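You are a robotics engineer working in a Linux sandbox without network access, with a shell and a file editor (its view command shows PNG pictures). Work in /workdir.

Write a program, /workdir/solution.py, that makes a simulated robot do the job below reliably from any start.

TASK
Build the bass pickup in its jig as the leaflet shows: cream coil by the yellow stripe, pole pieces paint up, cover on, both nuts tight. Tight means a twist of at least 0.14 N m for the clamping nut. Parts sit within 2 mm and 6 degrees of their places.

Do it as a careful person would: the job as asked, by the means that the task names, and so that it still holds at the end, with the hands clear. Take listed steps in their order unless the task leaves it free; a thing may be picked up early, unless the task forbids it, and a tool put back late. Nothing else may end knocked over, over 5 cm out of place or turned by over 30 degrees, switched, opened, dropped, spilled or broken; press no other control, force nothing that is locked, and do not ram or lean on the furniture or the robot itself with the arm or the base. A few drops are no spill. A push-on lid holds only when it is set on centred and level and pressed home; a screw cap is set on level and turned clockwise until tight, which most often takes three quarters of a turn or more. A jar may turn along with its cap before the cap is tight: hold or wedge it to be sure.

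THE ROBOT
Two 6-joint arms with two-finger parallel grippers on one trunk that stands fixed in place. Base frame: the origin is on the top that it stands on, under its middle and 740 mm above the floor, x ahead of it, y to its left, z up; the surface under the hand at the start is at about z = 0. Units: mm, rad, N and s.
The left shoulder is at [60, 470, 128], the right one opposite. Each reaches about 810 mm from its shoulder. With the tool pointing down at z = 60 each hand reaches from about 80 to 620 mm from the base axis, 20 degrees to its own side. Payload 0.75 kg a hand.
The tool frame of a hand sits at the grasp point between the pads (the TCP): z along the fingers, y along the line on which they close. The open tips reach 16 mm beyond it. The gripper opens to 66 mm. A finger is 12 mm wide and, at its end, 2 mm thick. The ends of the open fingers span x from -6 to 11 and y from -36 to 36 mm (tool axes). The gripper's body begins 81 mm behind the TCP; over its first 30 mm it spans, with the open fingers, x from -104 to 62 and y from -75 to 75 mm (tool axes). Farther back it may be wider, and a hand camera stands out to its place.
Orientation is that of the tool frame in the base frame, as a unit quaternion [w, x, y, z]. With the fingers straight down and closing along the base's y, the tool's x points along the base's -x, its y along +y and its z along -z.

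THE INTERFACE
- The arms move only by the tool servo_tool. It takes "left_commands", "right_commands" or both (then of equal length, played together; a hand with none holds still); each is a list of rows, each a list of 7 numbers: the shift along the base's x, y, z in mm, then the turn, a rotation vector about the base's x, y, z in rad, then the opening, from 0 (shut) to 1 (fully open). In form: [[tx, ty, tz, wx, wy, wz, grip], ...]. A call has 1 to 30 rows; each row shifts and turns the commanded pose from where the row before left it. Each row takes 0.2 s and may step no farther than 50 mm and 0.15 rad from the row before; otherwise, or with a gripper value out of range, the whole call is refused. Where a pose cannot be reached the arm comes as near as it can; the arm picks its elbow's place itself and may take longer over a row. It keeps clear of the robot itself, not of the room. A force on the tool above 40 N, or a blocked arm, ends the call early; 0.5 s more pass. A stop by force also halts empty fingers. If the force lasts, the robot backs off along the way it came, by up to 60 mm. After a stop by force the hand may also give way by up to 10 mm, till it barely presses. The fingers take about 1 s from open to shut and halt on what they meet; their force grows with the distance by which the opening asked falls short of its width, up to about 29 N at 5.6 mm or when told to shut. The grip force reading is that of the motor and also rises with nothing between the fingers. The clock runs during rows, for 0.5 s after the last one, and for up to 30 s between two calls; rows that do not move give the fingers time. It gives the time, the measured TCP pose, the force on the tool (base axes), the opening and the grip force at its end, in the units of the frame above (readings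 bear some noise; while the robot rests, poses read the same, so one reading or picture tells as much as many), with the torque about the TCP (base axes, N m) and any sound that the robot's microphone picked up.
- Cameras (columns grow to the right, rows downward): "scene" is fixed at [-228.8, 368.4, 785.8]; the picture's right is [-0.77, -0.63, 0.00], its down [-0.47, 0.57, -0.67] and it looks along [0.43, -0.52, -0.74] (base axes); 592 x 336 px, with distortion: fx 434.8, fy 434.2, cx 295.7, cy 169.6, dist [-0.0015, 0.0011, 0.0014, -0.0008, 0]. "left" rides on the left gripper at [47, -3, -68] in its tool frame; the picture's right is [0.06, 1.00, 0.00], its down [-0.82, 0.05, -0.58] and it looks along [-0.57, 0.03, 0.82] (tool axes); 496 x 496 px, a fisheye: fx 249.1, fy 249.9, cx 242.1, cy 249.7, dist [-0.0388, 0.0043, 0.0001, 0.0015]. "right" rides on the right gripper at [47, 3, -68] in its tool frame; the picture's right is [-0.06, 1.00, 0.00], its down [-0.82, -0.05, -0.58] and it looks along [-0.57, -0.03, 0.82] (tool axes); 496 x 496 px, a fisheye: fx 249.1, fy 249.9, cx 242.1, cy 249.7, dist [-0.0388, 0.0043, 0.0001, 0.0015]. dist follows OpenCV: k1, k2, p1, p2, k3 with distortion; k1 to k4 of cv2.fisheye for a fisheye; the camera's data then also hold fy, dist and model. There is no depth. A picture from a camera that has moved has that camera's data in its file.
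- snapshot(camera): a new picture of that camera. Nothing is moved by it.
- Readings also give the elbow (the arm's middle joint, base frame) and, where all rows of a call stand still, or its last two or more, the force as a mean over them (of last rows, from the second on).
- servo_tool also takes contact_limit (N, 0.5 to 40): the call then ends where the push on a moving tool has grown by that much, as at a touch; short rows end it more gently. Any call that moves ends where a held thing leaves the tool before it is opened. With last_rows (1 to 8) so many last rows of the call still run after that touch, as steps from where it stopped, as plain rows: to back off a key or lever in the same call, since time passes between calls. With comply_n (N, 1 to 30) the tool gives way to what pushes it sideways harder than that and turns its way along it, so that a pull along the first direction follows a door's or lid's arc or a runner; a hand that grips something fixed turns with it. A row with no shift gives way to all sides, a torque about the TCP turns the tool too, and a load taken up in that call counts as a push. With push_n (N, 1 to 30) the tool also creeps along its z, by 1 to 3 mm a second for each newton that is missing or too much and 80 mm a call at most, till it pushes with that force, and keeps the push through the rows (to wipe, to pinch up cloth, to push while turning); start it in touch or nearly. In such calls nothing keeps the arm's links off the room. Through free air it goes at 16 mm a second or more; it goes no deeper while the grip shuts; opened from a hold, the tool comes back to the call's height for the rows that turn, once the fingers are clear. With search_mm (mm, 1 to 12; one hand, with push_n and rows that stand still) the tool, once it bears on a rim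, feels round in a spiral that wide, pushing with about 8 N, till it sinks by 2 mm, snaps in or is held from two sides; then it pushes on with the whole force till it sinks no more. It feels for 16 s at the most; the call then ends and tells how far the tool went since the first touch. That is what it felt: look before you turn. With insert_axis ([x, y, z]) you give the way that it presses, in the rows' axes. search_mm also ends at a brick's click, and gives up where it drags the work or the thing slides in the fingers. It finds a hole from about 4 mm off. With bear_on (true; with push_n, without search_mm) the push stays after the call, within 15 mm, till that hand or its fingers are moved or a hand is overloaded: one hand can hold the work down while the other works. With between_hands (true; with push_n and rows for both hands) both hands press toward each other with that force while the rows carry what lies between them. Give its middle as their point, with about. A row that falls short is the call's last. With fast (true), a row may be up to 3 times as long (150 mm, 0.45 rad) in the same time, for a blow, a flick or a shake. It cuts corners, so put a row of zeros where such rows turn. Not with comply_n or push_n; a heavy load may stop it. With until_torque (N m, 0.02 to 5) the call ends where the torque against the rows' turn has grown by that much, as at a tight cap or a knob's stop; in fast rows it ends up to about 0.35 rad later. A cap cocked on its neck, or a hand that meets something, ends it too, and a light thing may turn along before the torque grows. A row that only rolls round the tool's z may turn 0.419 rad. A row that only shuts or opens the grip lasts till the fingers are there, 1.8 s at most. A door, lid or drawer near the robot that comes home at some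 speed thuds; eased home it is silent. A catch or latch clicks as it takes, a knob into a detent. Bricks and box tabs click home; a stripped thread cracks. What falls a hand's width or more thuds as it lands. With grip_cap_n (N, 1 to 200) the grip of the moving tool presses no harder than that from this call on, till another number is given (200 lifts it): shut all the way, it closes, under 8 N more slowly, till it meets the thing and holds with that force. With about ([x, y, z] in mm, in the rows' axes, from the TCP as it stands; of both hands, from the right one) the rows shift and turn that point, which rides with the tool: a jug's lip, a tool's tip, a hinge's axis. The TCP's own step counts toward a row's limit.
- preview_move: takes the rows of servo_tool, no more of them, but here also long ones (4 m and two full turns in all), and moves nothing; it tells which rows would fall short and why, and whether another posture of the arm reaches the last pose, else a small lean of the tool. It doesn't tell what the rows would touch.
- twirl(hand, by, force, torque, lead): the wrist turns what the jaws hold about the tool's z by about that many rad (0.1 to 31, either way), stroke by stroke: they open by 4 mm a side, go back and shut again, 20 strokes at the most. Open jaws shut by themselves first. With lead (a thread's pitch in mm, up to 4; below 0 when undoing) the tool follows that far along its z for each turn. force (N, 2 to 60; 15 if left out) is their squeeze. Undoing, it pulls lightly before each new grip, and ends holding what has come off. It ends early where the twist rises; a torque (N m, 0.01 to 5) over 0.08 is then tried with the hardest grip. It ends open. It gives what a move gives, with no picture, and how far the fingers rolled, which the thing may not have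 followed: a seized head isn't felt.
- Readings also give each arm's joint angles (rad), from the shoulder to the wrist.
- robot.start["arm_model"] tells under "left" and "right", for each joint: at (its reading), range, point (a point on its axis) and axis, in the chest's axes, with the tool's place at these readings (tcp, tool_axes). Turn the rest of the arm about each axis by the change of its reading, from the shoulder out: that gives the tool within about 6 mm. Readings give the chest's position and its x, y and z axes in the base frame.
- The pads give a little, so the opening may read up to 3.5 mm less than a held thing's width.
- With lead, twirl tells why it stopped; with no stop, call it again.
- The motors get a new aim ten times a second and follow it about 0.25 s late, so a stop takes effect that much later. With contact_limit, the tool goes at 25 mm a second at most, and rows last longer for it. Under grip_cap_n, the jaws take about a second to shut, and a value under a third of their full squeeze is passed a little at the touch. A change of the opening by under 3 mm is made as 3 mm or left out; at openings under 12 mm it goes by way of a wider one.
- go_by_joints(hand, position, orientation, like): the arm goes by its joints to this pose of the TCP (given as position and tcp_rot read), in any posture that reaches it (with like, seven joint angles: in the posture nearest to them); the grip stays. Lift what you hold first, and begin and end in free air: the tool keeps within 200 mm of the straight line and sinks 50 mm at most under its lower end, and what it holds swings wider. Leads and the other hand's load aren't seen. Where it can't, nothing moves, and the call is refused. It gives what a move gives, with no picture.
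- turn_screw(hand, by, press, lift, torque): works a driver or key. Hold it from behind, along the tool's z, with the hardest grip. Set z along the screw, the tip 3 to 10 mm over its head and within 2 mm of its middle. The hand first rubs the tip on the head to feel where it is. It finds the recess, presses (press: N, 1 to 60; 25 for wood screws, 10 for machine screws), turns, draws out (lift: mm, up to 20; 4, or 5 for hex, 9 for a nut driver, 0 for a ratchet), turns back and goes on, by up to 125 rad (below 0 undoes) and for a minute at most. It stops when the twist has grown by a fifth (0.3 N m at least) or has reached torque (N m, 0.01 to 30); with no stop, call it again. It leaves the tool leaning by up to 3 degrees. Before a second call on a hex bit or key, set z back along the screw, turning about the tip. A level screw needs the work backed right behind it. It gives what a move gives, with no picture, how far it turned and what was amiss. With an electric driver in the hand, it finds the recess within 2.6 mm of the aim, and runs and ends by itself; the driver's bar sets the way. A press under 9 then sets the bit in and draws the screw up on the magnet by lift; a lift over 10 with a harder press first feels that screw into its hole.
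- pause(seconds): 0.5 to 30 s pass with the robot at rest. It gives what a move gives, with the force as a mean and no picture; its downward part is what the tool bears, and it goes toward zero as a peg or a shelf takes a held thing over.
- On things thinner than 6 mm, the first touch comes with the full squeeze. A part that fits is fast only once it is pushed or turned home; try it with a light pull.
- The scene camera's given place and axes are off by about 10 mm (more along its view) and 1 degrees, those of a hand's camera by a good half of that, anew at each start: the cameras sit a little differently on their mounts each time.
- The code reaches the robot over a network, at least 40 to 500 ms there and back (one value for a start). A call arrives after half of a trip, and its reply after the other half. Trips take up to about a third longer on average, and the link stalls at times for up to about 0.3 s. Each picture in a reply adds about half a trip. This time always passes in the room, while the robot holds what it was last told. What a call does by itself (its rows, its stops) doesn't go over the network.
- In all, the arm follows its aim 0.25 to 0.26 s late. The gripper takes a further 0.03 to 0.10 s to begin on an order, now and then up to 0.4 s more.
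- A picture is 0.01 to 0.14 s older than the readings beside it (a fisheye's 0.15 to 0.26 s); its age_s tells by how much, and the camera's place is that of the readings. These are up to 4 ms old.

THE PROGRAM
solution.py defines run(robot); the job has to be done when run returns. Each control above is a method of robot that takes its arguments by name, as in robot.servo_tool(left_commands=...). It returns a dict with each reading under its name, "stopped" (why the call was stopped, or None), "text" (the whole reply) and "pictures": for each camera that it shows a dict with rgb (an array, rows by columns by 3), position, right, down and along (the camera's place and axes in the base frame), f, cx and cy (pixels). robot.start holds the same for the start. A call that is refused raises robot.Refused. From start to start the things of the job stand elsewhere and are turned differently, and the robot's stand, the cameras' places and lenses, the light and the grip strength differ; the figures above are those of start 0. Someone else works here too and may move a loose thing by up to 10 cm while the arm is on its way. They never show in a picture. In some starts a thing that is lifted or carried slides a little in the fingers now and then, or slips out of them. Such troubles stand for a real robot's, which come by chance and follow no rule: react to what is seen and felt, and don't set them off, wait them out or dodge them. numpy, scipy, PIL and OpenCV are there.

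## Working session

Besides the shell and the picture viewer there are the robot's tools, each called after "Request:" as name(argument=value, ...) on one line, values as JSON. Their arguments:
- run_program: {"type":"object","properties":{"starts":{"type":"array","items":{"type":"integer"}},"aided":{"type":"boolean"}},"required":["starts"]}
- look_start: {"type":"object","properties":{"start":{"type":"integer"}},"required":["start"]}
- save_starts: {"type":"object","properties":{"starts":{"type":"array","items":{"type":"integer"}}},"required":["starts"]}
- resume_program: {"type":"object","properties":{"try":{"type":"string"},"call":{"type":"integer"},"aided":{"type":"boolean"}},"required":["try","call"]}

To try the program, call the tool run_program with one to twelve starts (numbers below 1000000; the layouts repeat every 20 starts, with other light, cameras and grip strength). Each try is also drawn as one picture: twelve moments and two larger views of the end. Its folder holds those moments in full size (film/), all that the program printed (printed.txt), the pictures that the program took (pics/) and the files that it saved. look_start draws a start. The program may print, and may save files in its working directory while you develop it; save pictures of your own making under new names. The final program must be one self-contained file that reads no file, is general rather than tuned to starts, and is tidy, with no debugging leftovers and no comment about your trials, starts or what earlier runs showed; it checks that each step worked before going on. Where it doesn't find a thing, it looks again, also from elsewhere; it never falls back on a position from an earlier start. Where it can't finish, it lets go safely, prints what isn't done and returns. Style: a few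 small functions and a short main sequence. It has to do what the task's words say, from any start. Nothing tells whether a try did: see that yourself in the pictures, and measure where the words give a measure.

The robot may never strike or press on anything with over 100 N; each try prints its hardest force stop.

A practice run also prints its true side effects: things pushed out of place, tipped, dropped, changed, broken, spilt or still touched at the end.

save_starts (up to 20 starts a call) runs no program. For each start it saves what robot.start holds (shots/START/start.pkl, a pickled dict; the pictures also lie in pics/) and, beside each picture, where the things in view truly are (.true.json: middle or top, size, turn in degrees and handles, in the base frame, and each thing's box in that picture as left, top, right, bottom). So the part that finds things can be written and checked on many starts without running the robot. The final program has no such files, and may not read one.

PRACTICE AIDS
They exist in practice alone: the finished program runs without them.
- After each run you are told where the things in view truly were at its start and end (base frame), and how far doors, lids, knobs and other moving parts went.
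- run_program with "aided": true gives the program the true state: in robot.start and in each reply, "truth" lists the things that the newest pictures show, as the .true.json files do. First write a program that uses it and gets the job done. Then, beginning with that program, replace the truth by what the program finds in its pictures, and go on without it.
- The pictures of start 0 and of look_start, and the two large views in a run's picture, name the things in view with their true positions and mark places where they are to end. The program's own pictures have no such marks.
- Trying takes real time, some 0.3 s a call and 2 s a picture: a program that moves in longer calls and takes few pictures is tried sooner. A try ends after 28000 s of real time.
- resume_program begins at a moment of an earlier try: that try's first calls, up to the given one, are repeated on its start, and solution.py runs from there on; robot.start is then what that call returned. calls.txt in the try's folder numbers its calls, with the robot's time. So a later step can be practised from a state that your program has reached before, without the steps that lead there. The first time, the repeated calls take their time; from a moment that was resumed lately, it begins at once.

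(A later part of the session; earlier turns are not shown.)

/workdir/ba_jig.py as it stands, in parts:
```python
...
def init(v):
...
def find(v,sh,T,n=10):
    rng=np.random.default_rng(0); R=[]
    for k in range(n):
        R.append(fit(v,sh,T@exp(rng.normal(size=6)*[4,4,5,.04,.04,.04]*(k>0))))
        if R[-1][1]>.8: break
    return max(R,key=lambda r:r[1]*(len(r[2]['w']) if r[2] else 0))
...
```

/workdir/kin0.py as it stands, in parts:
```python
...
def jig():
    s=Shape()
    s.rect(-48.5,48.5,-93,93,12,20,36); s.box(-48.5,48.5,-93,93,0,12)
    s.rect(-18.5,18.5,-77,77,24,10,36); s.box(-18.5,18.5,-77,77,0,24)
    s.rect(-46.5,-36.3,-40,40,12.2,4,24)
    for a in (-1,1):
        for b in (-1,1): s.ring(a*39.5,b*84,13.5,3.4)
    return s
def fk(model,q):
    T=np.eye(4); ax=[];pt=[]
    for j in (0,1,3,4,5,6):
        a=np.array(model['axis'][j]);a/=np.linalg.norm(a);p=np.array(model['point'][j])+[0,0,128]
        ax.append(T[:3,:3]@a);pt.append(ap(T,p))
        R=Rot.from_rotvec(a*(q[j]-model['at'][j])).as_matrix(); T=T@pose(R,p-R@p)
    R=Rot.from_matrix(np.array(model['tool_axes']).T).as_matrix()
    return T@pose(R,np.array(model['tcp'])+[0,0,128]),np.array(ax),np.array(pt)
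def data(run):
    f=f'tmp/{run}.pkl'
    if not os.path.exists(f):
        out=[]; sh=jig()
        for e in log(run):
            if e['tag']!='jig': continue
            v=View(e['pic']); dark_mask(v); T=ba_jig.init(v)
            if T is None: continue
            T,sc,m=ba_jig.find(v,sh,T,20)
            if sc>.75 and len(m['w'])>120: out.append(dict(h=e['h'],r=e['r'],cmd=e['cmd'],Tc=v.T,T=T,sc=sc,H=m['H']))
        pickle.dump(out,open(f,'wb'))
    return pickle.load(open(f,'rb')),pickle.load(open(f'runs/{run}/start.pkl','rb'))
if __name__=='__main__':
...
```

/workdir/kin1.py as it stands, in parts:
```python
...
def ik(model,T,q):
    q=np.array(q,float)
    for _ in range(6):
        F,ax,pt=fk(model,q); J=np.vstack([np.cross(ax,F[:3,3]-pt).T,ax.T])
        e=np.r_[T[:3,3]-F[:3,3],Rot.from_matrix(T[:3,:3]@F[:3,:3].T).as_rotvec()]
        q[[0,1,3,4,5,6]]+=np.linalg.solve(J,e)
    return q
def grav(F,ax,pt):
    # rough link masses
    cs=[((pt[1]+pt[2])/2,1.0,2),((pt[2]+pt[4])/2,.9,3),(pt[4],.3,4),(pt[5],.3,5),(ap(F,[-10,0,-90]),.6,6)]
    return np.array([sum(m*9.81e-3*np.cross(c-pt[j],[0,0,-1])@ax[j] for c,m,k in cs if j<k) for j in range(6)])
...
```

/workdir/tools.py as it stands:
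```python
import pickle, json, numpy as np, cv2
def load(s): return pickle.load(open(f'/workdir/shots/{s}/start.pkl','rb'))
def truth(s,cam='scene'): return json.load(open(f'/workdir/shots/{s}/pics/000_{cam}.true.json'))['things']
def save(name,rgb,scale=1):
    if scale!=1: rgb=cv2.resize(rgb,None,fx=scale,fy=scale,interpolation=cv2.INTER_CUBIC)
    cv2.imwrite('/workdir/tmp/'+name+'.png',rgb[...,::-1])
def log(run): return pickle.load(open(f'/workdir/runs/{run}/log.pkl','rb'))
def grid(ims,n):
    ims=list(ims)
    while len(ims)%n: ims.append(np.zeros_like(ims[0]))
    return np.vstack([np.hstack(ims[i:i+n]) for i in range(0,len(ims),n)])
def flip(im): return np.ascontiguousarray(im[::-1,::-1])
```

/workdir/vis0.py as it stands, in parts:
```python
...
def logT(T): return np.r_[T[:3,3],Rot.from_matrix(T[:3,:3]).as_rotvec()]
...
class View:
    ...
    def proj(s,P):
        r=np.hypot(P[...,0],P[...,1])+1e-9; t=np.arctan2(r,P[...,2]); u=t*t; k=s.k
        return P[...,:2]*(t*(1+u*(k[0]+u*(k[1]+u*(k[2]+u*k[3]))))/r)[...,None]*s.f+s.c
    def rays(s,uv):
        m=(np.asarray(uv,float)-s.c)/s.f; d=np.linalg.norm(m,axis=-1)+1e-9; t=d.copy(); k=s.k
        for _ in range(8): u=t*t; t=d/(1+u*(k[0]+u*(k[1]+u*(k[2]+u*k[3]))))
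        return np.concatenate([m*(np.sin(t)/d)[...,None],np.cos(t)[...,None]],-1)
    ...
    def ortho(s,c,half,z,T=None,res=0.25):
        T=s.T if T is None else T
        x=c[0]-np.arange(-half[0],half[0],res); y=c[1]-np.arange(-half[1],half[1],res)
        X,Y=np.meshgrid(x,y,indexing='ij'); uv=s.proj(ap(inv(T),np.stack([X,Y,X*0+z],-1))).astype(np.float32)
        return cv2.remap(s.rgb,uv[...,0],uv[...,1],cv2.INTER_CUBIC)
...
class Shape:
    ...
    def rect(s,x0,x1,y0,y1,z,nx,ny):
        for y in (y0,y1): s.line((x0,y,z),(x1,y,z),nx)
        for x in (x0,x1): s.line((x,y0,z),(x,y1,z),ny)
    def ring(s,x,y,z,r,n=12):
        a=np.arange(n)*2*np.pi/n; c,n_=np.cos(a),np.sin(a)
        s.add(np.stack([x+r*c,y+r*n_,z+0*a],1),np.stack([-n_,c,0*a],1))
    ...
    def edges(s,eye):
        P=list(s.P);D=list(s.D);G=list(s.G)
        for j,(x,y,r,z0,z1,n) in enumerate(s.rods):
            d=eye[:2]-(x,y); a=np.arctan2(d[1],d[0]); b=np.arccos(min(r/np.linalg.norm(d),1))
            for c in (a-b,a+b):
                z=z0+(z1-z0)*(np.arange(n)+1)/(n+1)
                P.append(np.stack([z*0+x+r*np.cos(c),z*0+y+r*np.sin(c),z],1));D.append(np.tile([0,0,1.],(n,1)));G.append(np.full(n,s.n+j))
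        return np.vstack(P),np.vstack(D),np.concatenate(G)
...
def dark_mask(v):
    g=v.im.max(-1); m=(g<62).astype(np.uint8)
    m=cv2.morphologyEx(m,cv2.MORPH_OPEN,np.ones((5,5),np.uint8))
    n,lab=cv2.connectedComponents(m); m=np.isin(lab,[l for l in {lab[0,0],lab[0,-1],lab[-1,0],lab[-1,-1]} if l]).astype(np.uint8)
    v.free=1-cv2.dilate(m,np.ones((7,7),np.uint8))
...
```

```bash
cd /workdir; export OMP_NUM_THREADS=1; cat > kin2.py <<'E'
from kin1 import *
def skew(v): return np.array([[0,-v[2],v[1]],[v[2],0,-v[0]],[-v[1],v[0],0]])
for run in ('005_start0','005_start20','005_start17'):
    D,st=data(run); print(run)
    M={h:exp(np.mean([logT(inv(tcp(d))@d['Tc']) for d in D if d['h']==h],0)) for h in ('left','right')}
    for h in ('left','right'):
      E=[d for d in D if d['h']==h]; model=st['arm_model'][h]
      for d in E: d['q']=ik(model,d['Tc']@inv(M[h]),d['r'][h+'_joint angles'])
      for mode in (0,1,2):
        def res(x,raw=False):
            out=[]
            for d in E:
                q=d['q'].copy(); q[[0,1,3,4,5,6]]+=np.radians(x[3:9])
                if mode==2:
                    F,ax,pt=fk(model,d['q']); q[[0,1,3,4,5,6]]+=np.radians(x[17:23]*grav(F,ax,pt))
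                C=fk(model,q)[0]@exp(np.r_[x[9:12],np.radians(x[12:15])])@M[h]
                Ct=exp(np.r_[x[:3],np.radians(x[15:17])*(mode>0),0])@inv(d['T']); tip=ap(inv(M[h]),[0,0,0])
                out.append(np.r_[ap(C,tip)-ap(Ct,tip),np.degrees(Rot.from_matrix(C[:3,:3]@Ct[:3,:3].T).as_rotvec())])
            if raw: return np.array(out)
            return np.r_[(np.array(out)/[.5,.5,.5,.15,.15,.15]).ravel(),x[3:]/np.array([2]*6+[6]*3+[.7]*3+[2,2]+[5]*6)]
        s=least_squares(res,np.r_[260,-50,0,np.zeros(20)],method='lm'); x=s.x
        print(' ',h,mode,'rms',res(x,True).std(0),x[:3],x[3:9],x[15:])
        if run=='005_start0' and mode==0 and h=='right':
            for d,r in zip(E,res(x,True)): print('      ',r,inv(d['T'])[:3,3].round(),np.degrees(np.sqrt(np.diag(np.linalg.inv(d['H'])))[3:])*.3,round(d['sc'],2),d['q'][4:])
E
time python3 kin2.py
```

```text
005_start0
  left 0 rms [0.57 0.63 0.59 0.38 0.39 0.09] [265.65 -52.19   3.73] [-1.16 -0.06  0.11  2.76 -0.59  1.15] [0. 0. 0. 0. 0. 0. 0. 0.]
  left 1 rms [0.59 0.62 0.59 0.36 0.36 0.09] [266.73 -56.67  28.08] [-1.1  -2.56  0.12  2.8  -0.54  1.2 ] [-2.28 -0.89  0.    0.    0.    0.    0.    0.  ]
  left 2 rms [0.56 0.59 0.6  0.35 0.36 0.08] [267.47 -57.98  33.87] [-1.11 -2.93 -0.17  2.8  -0.46  1.2 ] [-2.79 -1.11  0.   -0.01  0.02 -0.32  0.28  3.51]
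  right 0 rms [0.61 0.41 0.59 0.18 0.31 0.1 ] [265.05 -50.64   4.44] [ 0.29 -0.03  0.08 -0.35 -1.05  0.32] [0. 0. 0. 0. 0. 0. 0. 0.]
       [-0.27  0.05 -0.28 -0.08 -0.25  0.03] [-86.  17. 201.] [0.09 0.09 0.04] 0.95 [-0.23  1.18  1.31]
       [ 0.16 -0.52  0.93  0.22  0.37  0.16] [-106.   32.  176.] [0.1  0.12 0.07] 0.87 [0.08 1.64 1.21]
       [ 0.25 -0.09  0.19 -0.1   0.17 -0.09] [-100.   -9.  200.] [0.11 0.1  0.05] 0.94 [0.13 1.11 1.12]
       [-0.55 -0.12 -0.62 -0.06 -0.16  0.13] [-109.   13.  176.] [0.08 0.07 0.05] 0.84 [-0.22  1.46  0.83]
       [-0.63  0.54 -0.72 -0.17 -0.28 -0.14] [-74. -38. 187.] [0.08 0.09 0.03] 0.93 [0.11 1.21 0.1 ]
       [-0.31  0.74  0.17 -0.07 -0.18 -0.06] [-29. -35. 180.] [0.1  0.1  0.03] 0.88 [ 0.26  1.41 -0.51]
       [ 0.77  0.06 -1.52 -0.26  0.11 -0.06] [-57. -14. 117.] [0.07 0.07 0.03] 0.95 [-0.13  0.96 -0.24]
       [ 0.98  0.02  0.36 -0.43  0.45 -0.07] [-18. -75. 144.] [0.05 0.08 0.02] 0.8 [ 0.06  1.03 -0.5 ]
       [-1.35  0.09 -0.59  0.17 -0.54  0.06] [-44.  -0. 224.] [0.14 0.13 0.03] 0.9 [ 0.02  1.83 -0.34]
       [ 0.33  0.51  0.24 -0.14  0.17 -0.01] [-26. -17. 159.] [0.1  0.09 0.03] 0.83 [ 0.12  1.65 -0.9 ]
       [ 0.77  0.46  0.19 -0.13  0.37 -0.13] [-25. -35. 148.] [0.06 0.07 0.02] 0.83 [ 0.23  1.44 -0.04]
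       [-0.75 -0.04  0.09  0.02 -0.28 -0.02] [-67.   2. 215.] [0.12 0.11 0.04] 0.91 [0.27 1.32 1.02]
       [-0.28  0.39 -0.3  -0.13 -0.27  0.09] [-64.  79. 181.] [0.09 0.12 0.03] 0.92 [-0.2   1.5   1.78]
       [ 0.24  0.3   1.1   0.22 -0.13 -0.07] [-23.  78. 150.] [0.06 0.08 0.02] 0.8 [0.31 1.19 2.01]
       [ 0.86 -0.61  0.65  0.19  0.38 -0.02] [-11.  65. 157.] [0.06 0.09 0.02] 0.83 [-0.01  1.59  2.72]
       [ 0.42 -0.5   0.29  0.1   0.38 -0.12] [-23.  41. 176.] [0.07 0.09 0.03] 0.85 [0.11 1.1  2.66]
       [ 0.04 -0.14  0.    0.13 -0.24 -0.08] [-62.   1. 155.] [0.09 0.09 0.03] 0.96 [0.3  1.21 0.96]
       [-0.14 -0.67 -0.19  0.17 -0.07  0.19] [-92.  29. 190.] [0.09 0.1  0.04] 0.98 [-0.14  1.27  1.28]
       [-0.56 -0.47 -0.    0.19 -0.47  0.13] [-70.  20. 166.] [0.09 0.1  0.03] 0.94 [-0.09  1.56  1.19]
  right 1 rms [0.46 0.36 0.48 0.18 0.31 0.08] [269.94 -50.19  11.31] [ 0.1  -0.69 -0.09 -0.91 -1.02  0.26] [ 0.52 -0.85  0.    0.    0.    0.    0.    0.  ]
  right 2 rms [0.45 0.38 0.5  0.15 0.31 0.06] [269.23 -52.25   9.56] [ 0.09 -1.18  0.04 -0.93 -1.08  0.27] [ 0.23 -0.75  0.    0.05  0.06  0.17 -0.27 -3.73]
005_start20
  left 0 rms [0.82 0.64 0.62 0.26 0.45 0.1 ] [266.37 -51.61   5.02] [-1.31 -0.43  0.38  2.79 -0.78  1.07] [0. 0. 0. 0. 0. 0. 0. 0.]
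  left 1 rms [0.83 0.61 0.63 0.26 0.41 0.1 ] [267.33 -55.49  25.72] [-1.26 -2.52  0.36  2.83 -0.73  1.11] [-1.92 -0.76  0.    0.    0.    0.    0.    0.  ]
  left 2 rms [0.81 0.58 0.63 0.26 0.41 0.1 ] [267.67 -56.17  33.6 ] [-1.25 -3.44 -0.04  2.81 -0.58  1.13] [-2.46 -1.01  0.    0.02  0.07 -0.39  0.04  4.52]
  right 0 rms [0.57 0.45 0.47 0.24 0.28 0.11] [263.65 -50.04   3.33] [ 0.49  0.11  0.02 -0.38 -1.04  0.78] [0. 0. 0. 0. 0. 0. 0. 0.]
  right 1 rms [0.44 0.41 0.33 0.24 0.28 0.09] [268.1  -49.47  10.19] [ 0.32 -0.58 -0.13 -0.89 -1.01  0.73] [ 0.55 -0.8   0.    0.    0.    0.    0.    0.  ]
  right 2 rms [0.44 0.42 0.34 0.23 0.28 0.09] [268.13 -49.89  11.83] [ 0.32 -1.04 -0.45 -0.92 -1.01  0.73] [ 0.62 -0.86  0.    0.03  0.09 -0.07 -0.28  0.98]
005_start17
  left 0 rms [0.78 0.69 0.61 0.33 0.47 0.08] [261.08 -50.14   2.92] [ 0.19  0.53 -0.2  -0.92  0.62  0.15] [0. 0. 0. 0. 0. 0. 0. 0.]
  left 1 rms [0.79 0.64 0.54 0.32 0.44 0.06] [259.89 -54.59  25.98] [ 0.27 -1.9  -0.1  -0.54  0.74  0.2 ] [-2.25 -0.41  0.    0.    0.    0.    0.    0.  ]
  left 2 rms [0.78 0.56 0.52 0.33 0.43 0.06] [261.04 -56.74  39.03] [ 0.25 -2.98 -1.02 -0.55  0.81  0.18] [-3.3  -0.85  0.    0.    0.15 -0.79 -0.13  2.75]
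  right 0 rms [0.62 0.49 0.55 0.25 0.27 0.12] [270.07 -46.72   4.09] [-0.08 -0.3   0.18  2.14 -3.2  -1.53] [0. 0. 0. 0. 0. 0. 0. 0.]
  right 1 rms [0.42 0.45 0.38 0.25 0.26 0.09] [276.   -45.73  14.59] [-0.31 -1.39 -0.02  1.52 -3.16 -1.61] [ 0.88 -1.1   0.    0.    0.    0.    0.    0.  ]
  right 2 rms [0.4  0.44 0.4  0.22 0.26 0.07] [274.94 -48.44  13.45] [-0.3  -2.37  0.19  1.49 -3.2  -1.6 ] [ 0.59 -1.01  0.    0.08  0.08  0.17 -0.25 -4.53]
real	0m22.671s
user	0m21.772s
sys	0m0.159s
```

```bash
cd /workdir; export OMP_NUM_THREADS=1; cat > intr.py <<'E'
from kin1 import *
import copy
for run in ('005_start0','005_start20','005_start17'):
  for h in ('left','right'):
    sh=jig(); V=[];Ts=[]
    for e in log(run):
        if e['tag']!='jig' or e['h']!=h: continue
        v=View(e['pic']); dark_mask(v); T=ba_jig.init(v)
        if T is None: continue
        T,sc,m=ba_jig.find(v,sh,T,20)
        if sc>.75 and len(m['w'])>120: V.append(v);Ts.append(T)
    f0,c0,k0=V[0].f.copy(),V[0].c.copy(),V[0].k.copy()
    def setk(v,x): v.f=f0+x[0]+np.array([x[1],-x[1]]); v.c=c0+x[2:4]; v.k=k0+np.array([x[4],x[5],0,0])*.01
    x=np.zeros(6)
    for it in range(5):
        H=np.diag([1e-2]*5+[10]);g=np.zeros(6);E=[]
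        for i,v in enumerate(V):
            setk(v,x); Ts[i],sc,m=fit(v,sh,Ts[i],(2,2)); T=Ts[i]
            f=lambda T:((v.proj(ap(T,m['P']))-m['uv'])*m['n']).sum(1)
            e=f(T); A=np.stack([(f(T@exp(d))-e)/1e-4 for d in np.eye(6)*1e-4],1); B=[]
            for d in np.eye(6)*1e-3: setk(v,x+d); B.append((f(T)-e)/1e-3)
            B=np.array(B).T; w=(m['w']/(1+(e/.4)**2))[:,None]; B=B-A@np.linalg.solve(A.T@(A*w),A.T@(B*w)); H+=B.T@(B*w); g+=B.T@(w[:,0]*e); E+=list(e[m['w']>.8])
        x-=np.linalg.solve(H,g)
        if it in(0,4): print(run,h,'med',round(np.median(np.abs(E)),3),x,np.sqrt(np.diag(np.linalg.inv(H)))*.25)
E
time python3 intr.py
```

```text
005_start0 left med 0.191 [-1.22  0.26  0.41 -0.53  0.14  0.01] [0.28 0.04 0.23 0.26 0.09 0.06]
005_start0 left med 0.179 [-2.58  0.51  1.31 -1.6   0.16  0.03] [0.28 0.04 0.22 0.25 0.09 0.06]
005_start0 right med 0.238 [-1.06  0.38  0.24 -2.18 -0.11  0.01] [0.28 0.04 0.23 0.29 0.08 0.06]
005_start0 right med 0.23 [-2.7   0.81  0.19 -4.61 -0.26  0.07] [0.27 0.04 0.22 0.27 0.08 0.06]
005_start20 left med 0.215 [-2.31  0.41  0.3  -1.8   0.14  0.04] [0.37 0.05 0.28 0.37 0.1  0.06]
005_start20 left med 0.221 [-4.78  0.75  0.79 -4.12  0.16  0.12] [0.36 0.05 0.28 0.36 0.1  0.06]
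005_start20 right med 0.223 [-1.2   0.37  0.05 -2.21  0.03 -0.05] [0.29 0.04 0.23 0.29 0.08 0.06]
005_start20 right med 0.214 [-2.58  0.78  0.09 -4.26  0.19 -0.17] [0.28 0.04 0.23 0.27 0.08 0.06]
005_start17 left med 0.197 [-0.74  0.17  0.21 -0.95 -0.05  0.03] [0.34 0.05 0.28 0.34 0.1  0.06]
005_start17 left med 0.199 [-1.42  0.31  0.39 -1.99 -0.2   0.12] [0.34 0.05 0.27 0.33 0.1  0.06]
005_start17 right med 0.214 [ 0.24  0.22  0.06 -0.93 -0.11  0.03] [0.28 0.04 0.21 0.26 0.08 0.06]
005_start17 right med 0.214 [ 0.41  0.46  0.22 -1.88 -0.22  0.05] [0.28 0.04 0.22 0.26 0.08 0.06]
real	0m11.880s
user	0m11.637s
sys	0m0.289s
```

```bash
cd /workdir; export OMP_NUM_THREADS=1; cat > grp.py <<'E'
from kin1 import *
sh=jig(); S={}
names=['base y-','base y+','base x-','base x+','blk y-','blk y+','blk x-','blk x+','str y-','str y+','str x-','str x+','s--','s-+','s+-','s++']
out={0:(0,-1),1:(0,1),2:(-1,0),3:(1,0)}
crops=[]
for run in ('005_start0','005_start20'):
    for e in log(run):
        if e['tag']!='jig': continue
        v=View(e['pic']); dark_mask(v); T=ba_jig.init(v)
        if T is None: continue
        T,sc,m=ba_jig.find(v,sh,T,20)
        if not(sc>.75 and len(m['w'])>120): continue
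        eye=inv(T)[:3,3]
        if len(crops)<12 and eye[2]<165:
            for P in ([-48.5,80,12],[-18.5,-77,24]):
                u=v.proj(ap(T,P)).astype(int)
                if u.min()>60 and u.max()<436 and v.free[u[1],u[0]]: crops.append(cv2.resize(v.rgb[u[1]-40:u[1]+40,u[0]-40:u[0]+40],None,fx=5,fy=5,interpolation=cv2.INTER_NEAREST))
        for g in range(12):
            k=(m['G']==g)&(m['w']>.5)
            if k.sum()<4: continue
            o=np.array([*out[g%4],0.]); P=m['P'][k]
            dn=((v.proj(ap(T,P+o*.1))-v.proj(ap(T,P)))*m['n'][k]).sum(1)/.1
            side=((eye-P)@o>0).mean()>.5
            S.setdefault((g,side),[]).append(np.median(-m['e'][k]/dn))
for k in sorted(S): print(names[k[0]],'side seen' if k[1] else 'side hidden',len(S[k]),np.round([np.median(S[k]),np.std(S[k])],2))
save('a',grid(crops[:8],4))
E
time python3 grp.py
```

```text
Traceback (most recent call last):
  File "/workdir/grp.py", line 1, in <module>
    from kin1 import *
  File "/workdir/kin1.py", line 1, in <module>
    from kin0 import *
  File "/workdir/kin0.py", line 1, in <module>
    from tools import *; from vis0 import *
                         ^^^^^^^^^^^^^^^^^^
  File "/workdir/vis0.py", line 2, in <module>
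    from scipy.spatial.transform import Rotation as Rot
  File "scipy/spatial/_ckdtree.pyx", line 11, in init scipy.spatial._ckdtree
  File "/workdir/grp.py", line 2, in <module>
    sh=jig(); S={}
       ^^^
NameError: name 'jig' is not defined

real	0m0.139s
user	0m0.128s
sys	0m0.008s
```

View /workdir/tmp/a.png

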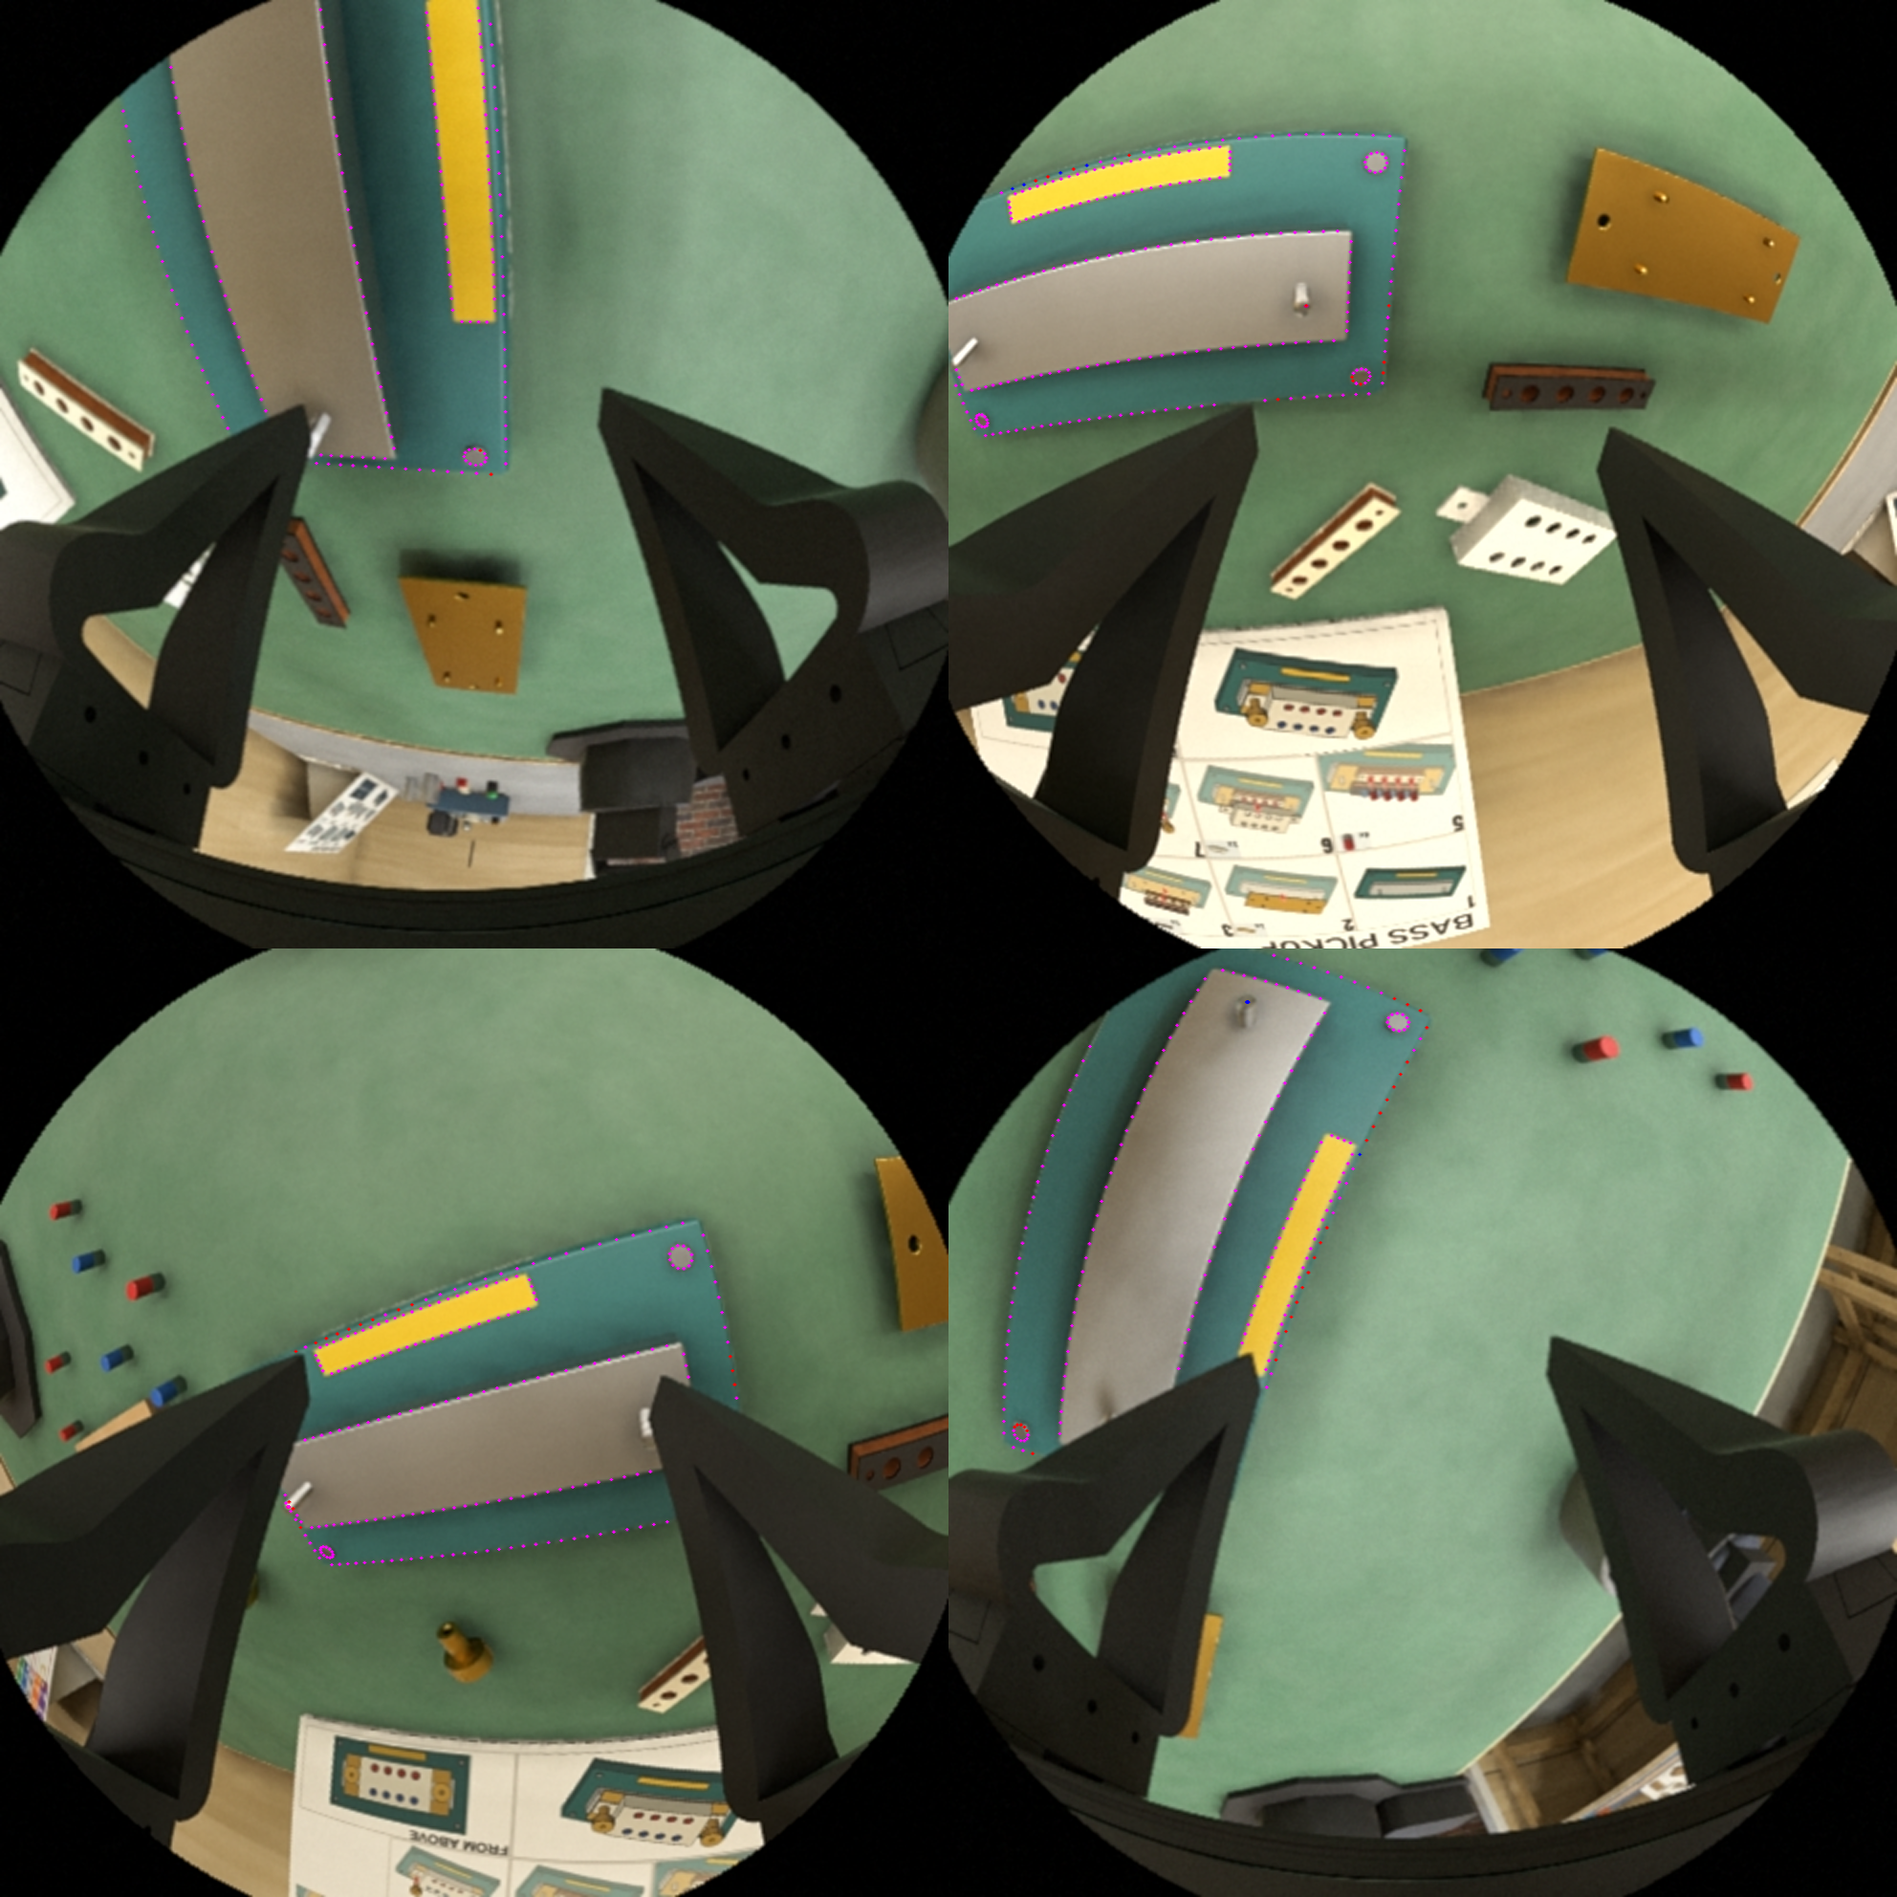

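```bash
cd /workdir; export OMP_NUM_THREADS=1; mv grp.py edge_groups.py; rm -rf __pycache__/grp*; time python3 edge_groups.py
```

```text
base y- side hidden 63 [-0.17  0.27]
base y+ side hidden 61 [-0.14  0.27]
base y+ side seen 9 [-0.    0.07]
base x- side hidden 34 [-0.23  0.56]
base x- side seen 39 [0.1  0.22]
base x+ side hidden 73 [-0.14  0.26]
blk y- side hidden 53 [-0.07  0.19]
blk y- side seen 1 [0.06 0.  ]
blk y+ side hidden 48 [-0.03  0.11]
blk y+ side seen 14 [0.05 0.07]
blk x- side hidden 14 [-0.02  0.04]
blk x- side seen 59 [0.16 0.16]
blk x+ side hidden 70 [0.11 0.12]
blk x+ side seen 1 [-0.01  0.  ]
str y- side hidden 61 [0.01 0.22]
str y- side seen 3 [-0.1   0.05]
str y+ side hidden 44 [-0.01  0.11]
str y+ side seen 27 [-0.22  0.21]
str x- side hidden 34 [0.09 0.08]
str x- side seen 39 [-0.05  0.15]
str x+ side hidden 46 [0.16 0.16]
str x+ side seen 27 [0.02 0.06]
real	0m6.960s
user	0m6.737s
sys	0m0.155s
```

```bash
cd /workdir; export OMP_NUM_THREADS=1; cat > kin3.py <<'E'
from kin1 import *
import sys
p0=dict(bx=48.5,by=93,hb=12,kx=18.5,ky=77,hk=24,s0=-46.5,s1=-36.3,sl=40,sz=12.2,sx=39.5,sy=84,sr=3.4,sh=13.5)
def mk(p):
    p=type('P',(),p); s=Shape()
    s.rect(-p.bx,p.bx,-p.by,p.by,p.hb,20,36); s.box(-p.bx,p.bx,-p.by,p.by,0,p.hb)
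    s.rect(-p.kx,p.kx,-p.ky,p.ky,p.hk,10,36); s.box(-p.kx,p.kx,-p.ky,p.ky,0,p.hk)
    s.rect(p.s0,p.s1,-p.sl,p.sl,p.sz,4,24)
    for a in (-1,1):
        for b in (-1,1): s.ring(a*p.sx,b*p.sy,p.sh,p.sr)
    return s
keys=list(p0); P0=mk(p0).edges(np.ones(3))[0]; dP=np.stack([mk({**p0,k:p0[k]+1}).edges(np.ones(3))[0]-P0 for k in keys],-1)
for run in ('005_start0','005_start20','005_start17'):
  st=pickle.load(open(f'runs/{run}/start.pkl','rb'))
  for h in ('left','right'):
    sh=mk(p0); E=[]; L=[e for e in log(run) if e['h']==h]; model=st['arm_model'][h]
    M=exp(np.mean([logT(inv(tcp(e))@View(e['pic']).T) for e in L],0))
    for e in L:
        if e['tag']!='jig': continue
        v=View(e['pic']); dark_mask(v); T=ba_jig.init(v)
        if T is None: continue
        T,sc,m=ba_jig.find(v,sh,T,20)
        if sc>.75 and len(m['w'])>120: E.append((v,m,ik(model,v.T@inv(M),e['r'][h+'_joint angles']),T))
    f0,c0,k0=v.f.copy(),v.c.copy(),v.k.copy()
    for name,si,ss,sb in (('plain',1e-3,1e-3,1e-3),('shape',1e-3,1,1e-3),('intr',3,1e-3,1e-3),('both',3,1,1e-3),('all',3,1,1)):
        sig=np.r_[[100]*3,[2]*6,[6]*3,[.7]*3,[si]*4,[ss]*len(keys),[sb]*2]; x=np.zeros(len(sig)); Y=np.zeros((len(E),6))
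        def res(x,i,y):
            v,m,q,T=E[i]; q=q.copy(); q[[0,1,3,4,5,6]]+=np.radians(x[3:9]+y)
            C=fk(model,q)[0]@exp(np.r_[x[9:12],np.radians(x[12:15])])@M
            v.f=f0+x[15]; v.c=c0+x[16:18]; v.k=k0+[x[18]*.003,0,0,0]
            P=(P0+dP@x[19:-2])[m['idx']]
            return ((v.proj(ap(inv(C)@exp(np.r_[x[:3]+[265,-50,0],np.radians(x[-2:]),0]),P))-m['uv'])*m['n']).sum(1)
        for it in range(5):
            H=np.diag(1/sig**2); g=x/sig**2; back=[]; R=[]
            for i in range(len(E)):
                e=res(x,i,Y[i]); B=np.stack([(res(x+d,i,Y[i])-e)/1e-3 for d in np.eye(len(x))*1e-3],1); A=np.stack([(res(x,i,Y[i]+d)-e)/1e-3 for d in np.eye(6)*1e-3],1)
                w=E[i][1]['w']/(1+(e/(20,3,1,.5,.5)[it])**2)/1.0; Haa=np.linalg.inv(A.T@(A*w[:,None])+np.eye(6)/.04**2); Hab=A.T@(B*w[:,None]); ga=A.T@(w*e)+Y[i]/.04**2
                H+=B.T@(B*w[:,None])-Hab.T@Haa@Hab; g+=B.T@(w*e)-Hab.T@Haa@ga; back.append((Haa,Hab,ga)); R+=list(e[E[i][1]['w']>.8])
            d=-np.linalg.solve(H,g); x+=d
            for i,(Haa,Hab,ga) in enumerate(back): Y[i]-=Haa@(ga+Hab@d)
        print(run[4:],h,name,'med %.3f'%np.median(np.abs(R)),'y',Y.std(0),'jig',x[:3],'intr',x[15:19],*((x[19:],) if name in('all',) else ()))
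E
time python3 kin3.py
```

```text
start0 left plain med 0.245 y [0.02 0.03 0.01 0.01 0.02 0.01] jig [-0.95 -2.37  4.31] intr [ 0.  0.  0. -0.]
start0 left shape med 0.165 y [0.01 0.01 0.01 0.01 0.01 0.01] jig [-1.51 -2.21  2.69] intr [ 0. -0.  0. -0.]
start0 left intr med 0.244 y [0.02 0.02 0.01 0.01 0.02 0.01] jig [-0.9  -2.43  4.61] intr [ 0.68  1.28  0.4  -0.42]
start0 left both med 0.166 y [0.01 0.01 0.01 0.01 0.01 0.01] jig [-1.51 -2.19  3.14] intr [ 1.02 -0.05  0.37 -0.54]
start0 left all med 0.165 y [0.01 0.01 0.01 0.01 0.01 0.01] jig [-1.1  -2.21  3.34] intr [ 1.   -0.04  0.35 -0.54] [ 0.36  0.59 -0.66  0.24  0.46 -0.28 -0.48 -0.43 -0.05  0.93  0.39  0.7   0.02  0.01 -0.01 -0.12]
start0 right plain med 0.278 y [0.02 0.02 0.02 0.01 0.01 0.01] jig [0.87 0.35 5.43] intr [-0.  0.  0. -0.]
start0 right shape med 0.169 y [0.01 0.01 0.01 0.01 0.01 0.01] jig [1.56 0.24 5.18] intr [ 0.  0.  0. -0.]
start0 right intr med 0.274 y [0.02 0.02 0.02 0.01 0.01 0.01] jig [0.8  0.57 5.46] intr [ 0.53 -0.02 -0.74 -0.93]
start0 right both med 0.168 y [0.01 0.01 0.01 0.01 0.01 0.01] jig [1.56 0.37 5.25] intr [ 0.95  0.28  0.47 -0.39]
start0 right all med 0.167 y [0.01 0.01 0.01 0.01 0.01 0.01] jig [ 2.71 -0.01  4.49] intr [ 0.73  0.17  0.19 -0.52] [ 0.5   0.63 -0.58  0.35  0.6  -0.28 -0.55 -0.38  0.    0.95  0.43  0.9  -0.01 -0.09 -0.16 -0.27]
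start20 left plain med 0.272 y [0.02 0.02 0.01 0.01 0.02 0.01] jig [ 0.12 -1.66  5.54] intr [-0.  0.  0. -0.]
start20 left shape med 0.168 y [0.01 0.01 0.01 0.01 0.01 0.01] jig [-0.33 -1.47  2.97] intr [ 0. -0.  0. -0.]
start20 left intr med 0.274 y [0.02 0.02 0.01 0.01 0.02 0.01] jig [ 0.14 -1.63  5.66] intr [ 0.08  0.48  0.2  -0.43]
start20 left both med 0.166 y [0.01 0.01 0.01 0.01 0.01 0.01] jig [-0.37 -1.5   3.37] intr [ 0.79 -0.24  0.37 -0.34]
start20 left all med 0.166 y [0.01 0.01 0.01 0.01 0.01 0.01] jig [-0.37 -0.98  0.52] intr [ 0.81 -0.23  0.44 -0.33] [ 0.37  0.59 -0.73  0.31  0.45 -0.3  -0.52 -0.35 -0.04  1.08  0.4   0.68 -0.02 -0.05  0.29  0.03]
start20 right plain med 0.268 y [0.02 0.02 0.02 0.01 0.02 0.01] jig [-0.29  0.45  5.07] intr [ 0.  0.  0. -0.]
start20 right shape med 0.169 y [0.01 0.01 0.01 0.01 0.01 0.01] jig [0.62 0.24 4.67] intr [ 0.  0.  0. -0.]
start20 right intr med 0.262 y [0.02 0.02 0.02 0.01 0.02 0.01] jig [-0.32  0.7   5.18] intr [ 0.67  0.13 -0.67 -0.86]
start20 right both med 0.167 y [0.01 0.01 0.01 0.01 0.02 0.01] jig [0.68 0.31 4.68] intr [ 0.62  0.28  0.57 -0.28]
start20 right all med 0.163 y [0.01 0.01 0.01 0.01 0.01 0.01] jig [ 1.96 -0.09  3.89] intr [ 0.39  0.21  0.23 -0.46] [ 0.57  0.76 -0.59  0.33  0.65 -0.24 -0.56 -0.46  0.05  0.93  0.47  1.04  0.02 -0.1  -0.17 -0.3 ]
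start17 left plain med 0.249 y [0.02 0.02 0.02 0.01 0.02 0.01] jig [-4.6   0.44  4.05] intr [ 0.  0.  0. -0.]
start17 left shape med 0.172 y [0.01 0.01 0.01 0.01 0.01 0.  ] jig [-5.24  0.68  2.26] intr [ 0. -0.  0. -0.]
start17 left intr med 0.245 y [0.02 0.02 0.02 0.01 0.02 0.01] jig [-4.47  0.4   4.35] intr [ 0.71  0.75  0.45 -0.42]
start17 left both med 0.168 y [0.01 0.01 0.01 0.01 0.01 0.  ] jig [-5.26  0.7   2.61] intr [ 1.09 -0.3   0.26 -0.45]
start17 left all med 0.168 y [0.01 0.01 0.01 0.01 0.01 0.  ] jig [-5.74  0.93  1.11] intr [ 1.09 -0.31  0.27 -0.45] [ 0.26  0.5  -0.67  0.21  0.39 -0.3  -0.5  -0.42 -0.08  1.02  0.37  0.71 -0.04 -0.06  0.13  0.17]
start17 right plain med 0.250 y [0.02 0.02 0.02 0.01 0.02 0.01] jig [7.54 3.78 5.63] intr [ 0.  0.  0. -0.]
start17 right shape med 0.178 y [0.02 0.01 0.01 0.01 0.01 0.01] jig [8.7  3.76 5.11] intr [ 0. -0.  0. -0.]
start17 right intr med 0.249 y [0.02 0.02 0.02 0.01 0.01 0.01] jig [7.78 4.   5.89] intr [ 1.55  0.21  0.31 -0.71]
start17 right both med 0.177 y [0.02 0.01 0.01 0.01 0.01 0.01] jig [8.69 3.88 5.16] intr [ 1.06  0.02  0.68 -0.52]
start17 right all med 0.176 y [0.01 0.01 0.01 0.01 0.01 0.01] jig [10.21  3.74  6.17] intr [ 0.87 -0.01  0.4  -0.64] [ 0.54  0.61 -0.48  0.26  0.54 -0.25 -0.46 -0.46 -0.05  0.73  0.42  0.87  0.01  0.    0.03 -0.37]
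real	0m40.996s
user	0m40.535s
sys	0m0.252s
```

```bash
cd /workdir; python3 -c "
from tools import *
L=log('005_start0')
g=lambda im:(255*(im/255.)**0.5).astype(np.uint8)
ims=[]
for i in (39,42):
    im=cv2.resize(g(L[i]['pic']['rgb'][186:456,200:496]),None,fx=3,fy=3,interpolation=cv2.INTER_CUBIC)
    for x in range(200,496,20): cv2.putText(im,str(x),((x-200)*3-10,12),0,.4,(255,0,0)); im[::6,(x-200)*3+1]=(255,0,0)
    for y in range(200,456,20): cv2.putText(im,str(y),(0,(y-186)*3+4),0,.4,(255,0,0)); im[(y-186)*3+1,::6]=(255,0,0)
    ims.append(im)
save('a',np.hstack(ims))
"
```

```text
(no output)
```

View /workdir/tmp/a.png

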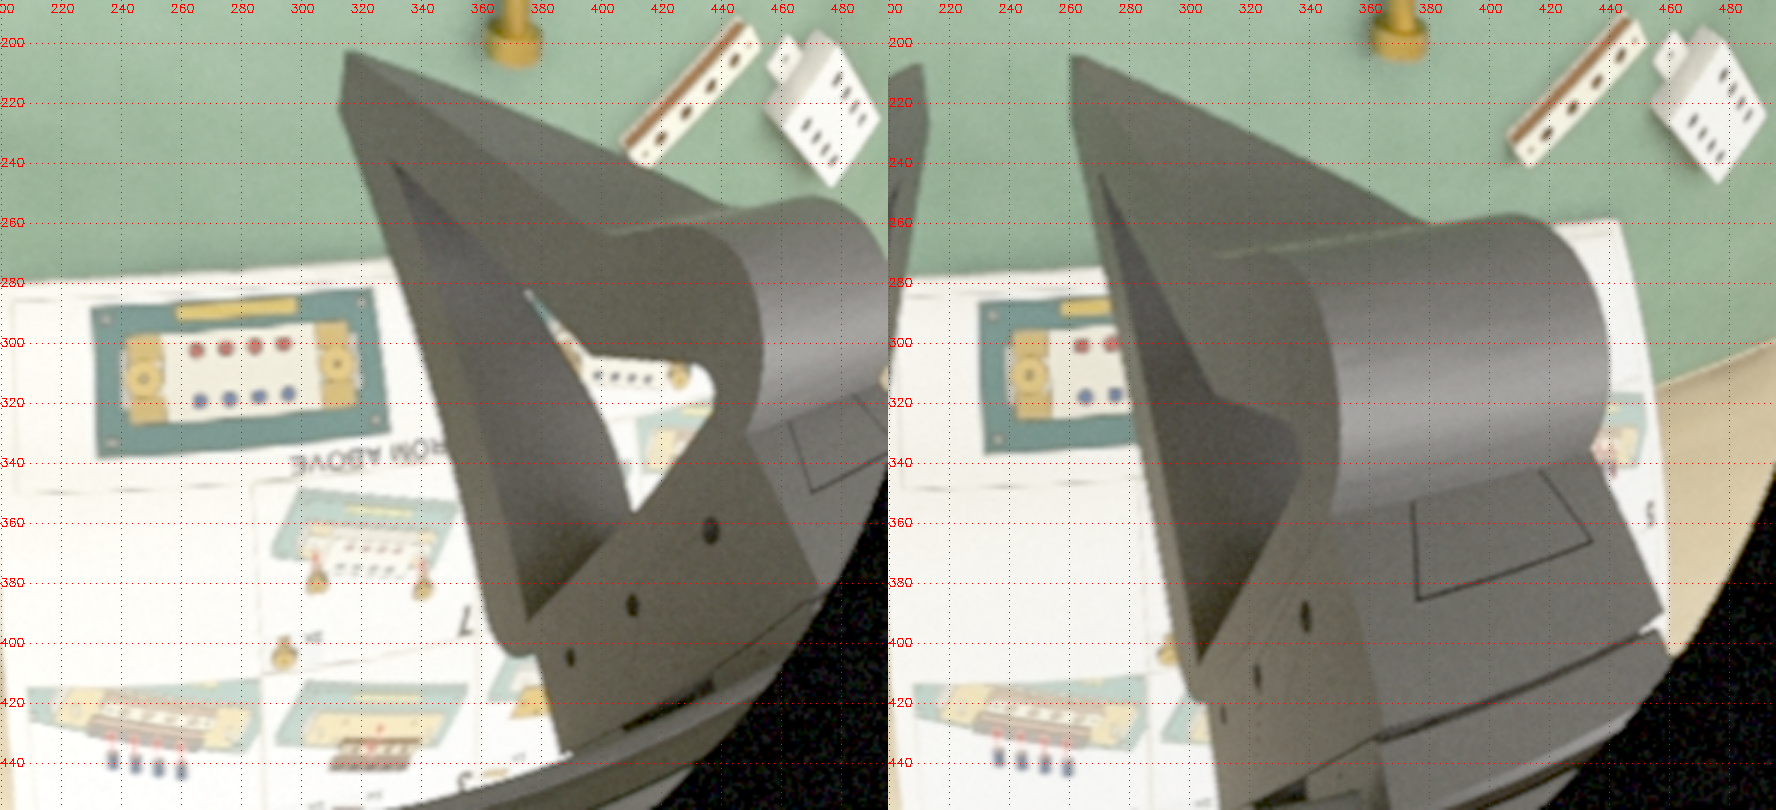

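```bash
cd /workdir; export OMP_NUM_THREADS=1; cat > fing0.py <<'E'
from kin1 import *
L=log('005_start0'); Lr=[e for e in L if e['h']=='right']
M=exp(np.mean([logT(inv(tcp(e))@View(e['pic']).T) for e in Lr],0))
C=exp(np.r_[4.07,2.16,-7.14,np.radians([-.89,-1.07,0.04])])@M
v=View(L[39]['pic'])
pts=dict(A=((315,203),(260.5,204.5)),B=((312.5,222),(260.5,226)),C=((362,392),(298,410)),E=((445,255),(381,260)),kot=((472,251),(410,257)),kit=((427,261),(328,270)),ki=((453,300),(349,310)),bi=((449,330),(347,357)),b2=((473,385),(363,432)),h1=((437,363),(339,391)),h2=((410.5,387.5),(323,411)),h3=((390,405),(311,424)),win=((330,238),(270,243)),c2=((378,404),(307,420)),c3=((387,436),(311,458)),kn=((401,264),(310,271)))
for k,(a,b) in pts.items():
    s=least_squares(lambda p:np.r_[v.proj(ap(inv(C),p+[0,33,0]))-a,v.proj(ap(inv(C),p+[0,10,0]))-b],[0,0,0.]); print(k,s.x,s.fun)
for uv in ((440,305),(434,338),(458,390),(460,404)):
    d=C[:3,:3]@v.rays(uv); print(uv,[C[:3,3]+d*(y+10-C[1,3])/d[1]-[0,10,0] for y in (26,30)])
E
python3 fing0.py
```

```text
A [ 7.79  0.27 16.07] [-0.01 -0.27  0.01  0.26]
B [-1.98  0.03 16.2 ] [ 0.03  0.76 -0.04 -0.74]
C [-27.81   7.25 -51.91] [ 0.72  2.8  -0.35 -2.69]
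E [ 18.9   24.38 -36.71] [-0.11 -0.92  0.07  0.78]
kot [ 25.24  26.09 -43.86] [-0.07 -0.56  0.05  0.45]
kit [ 25.02   7.36 -45.06] [-0.07 -0.61  0.04  0.51]
ki [ 24.2    8.47 -54.29] [-1.56 -5.91  0.71  4.77]
bi [ 19.05   8.2  -58.72] [-0.18 -0.5   0.08  0.42]
b2 [ 18.67   7.96 -71.22] [-0.37 -0.6   0.15  0.52]
h1 [ 11.55   8.27 -61.68] [-0.33 -0.8   0.14  0.7 ]
h2 [ -0.67   8.08 -61.67] [-0.09 -0.24  0.04  0.22]
h3 [-11.99   7.47 -61.95] [-0.08 -0.25  0.04  0.23]
win [ 1.15  2.17 -1.34] [ 0.05  0.86 -0.05 -0.83]
c2 [-20.53   8.27 -58.62] [-0.01 -0.03  0.    0.03]
c3 [-18.7    7.68 -70.76] [ 0.34  0.94 -0.15 -0.91]
kn [ 19.02   6.39 -38.38] [-0.09 -0.81  0.06  0.71]
(440, 305) [array([ 24.8 ,  26.  , -56.41]), array([ 21.36,  30.  , -54.07])]
(434, 338) [array([ 19.44,  26.  , -59.56]), array([ 15.33,  30.  , -57.62])]
(458, 390) [array([ 19.63,  26.  , -70.84]), array([ 15.55,  30.  , -70.31])]
(460, 404) [array([ 18.89,  26.  , -73.27]), array([ 14.71,  30.  , -73.04])]
```

```bash
cd /workdir; export OMP_NUM_THREADS=1; cat > parts0.py <<'E'
from kin1 import *
L=log('005_start0'); st=pickle.load(open('runs/005_start0/start.pkl','rb'))
cal={'left':([-1.1,-.56+.2,-.11+.43,2.83,-.53,1.22],[-1.37,-3.53,11.66,.34,-.83,-.13]),'right':([.27,-.49+.2,1.45-1.13,-.31,-.96,.3],[4.07,2.16,-7.14,-.89,-1.07,.04])}
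def cam(e):
    h=e['h']; M=exp(np.mean([logT(inv(tcp(x))@View(x['pic']).T) for x in L if x['h']==h][:15],0)); v=View(e['pic']); model=st['arm_model'][h]
    q=ik(model,v.T@inv(M),e['r'][h+'_joint angles']); q[[0,1,3,4,5,6]]+=np.radians(cal[h][0]); m=np.array(cal[h][1])
    v.T=fk(model,q)[0]@exp(np.r_[m[:3],np.radians(m[3:])])@M; return v
def top(v,c,yw,z,half):
    o=v.ortho((0,0),half,0,T=inv(yaw(yw+90,(*c,z)))@v.T,res=.2); 
    o=(255*(o/255.)**.75).astype(np.uint8)
    o[o.shape[0]//2%50::50,::5]=(255,0,255); o[::5,o.shape[1]//2%50::50]=(255,0,255); return o
if __name__=='__main__':
    ims=[top(cam(L[29]),(233,185),-90,16,(35,80)),top(cam(L[37]),(426,152),-117,20,(35,80)),top(cam(L[32]),(317,140),90,12,(15,80)),top(cam(L[34]),(416,22),140,12,(15,80)),top(cam(L[72]),(238,-285),-90,14,(40,80)),top(cam(L[66]),(330,-231),122,11,(40,80))]
    save('a',np.vstack([np.hstack(ims[i:i+2]) for i in (0,2,4)]))
E
python3 parts0.py
```

```text
(no output)
```

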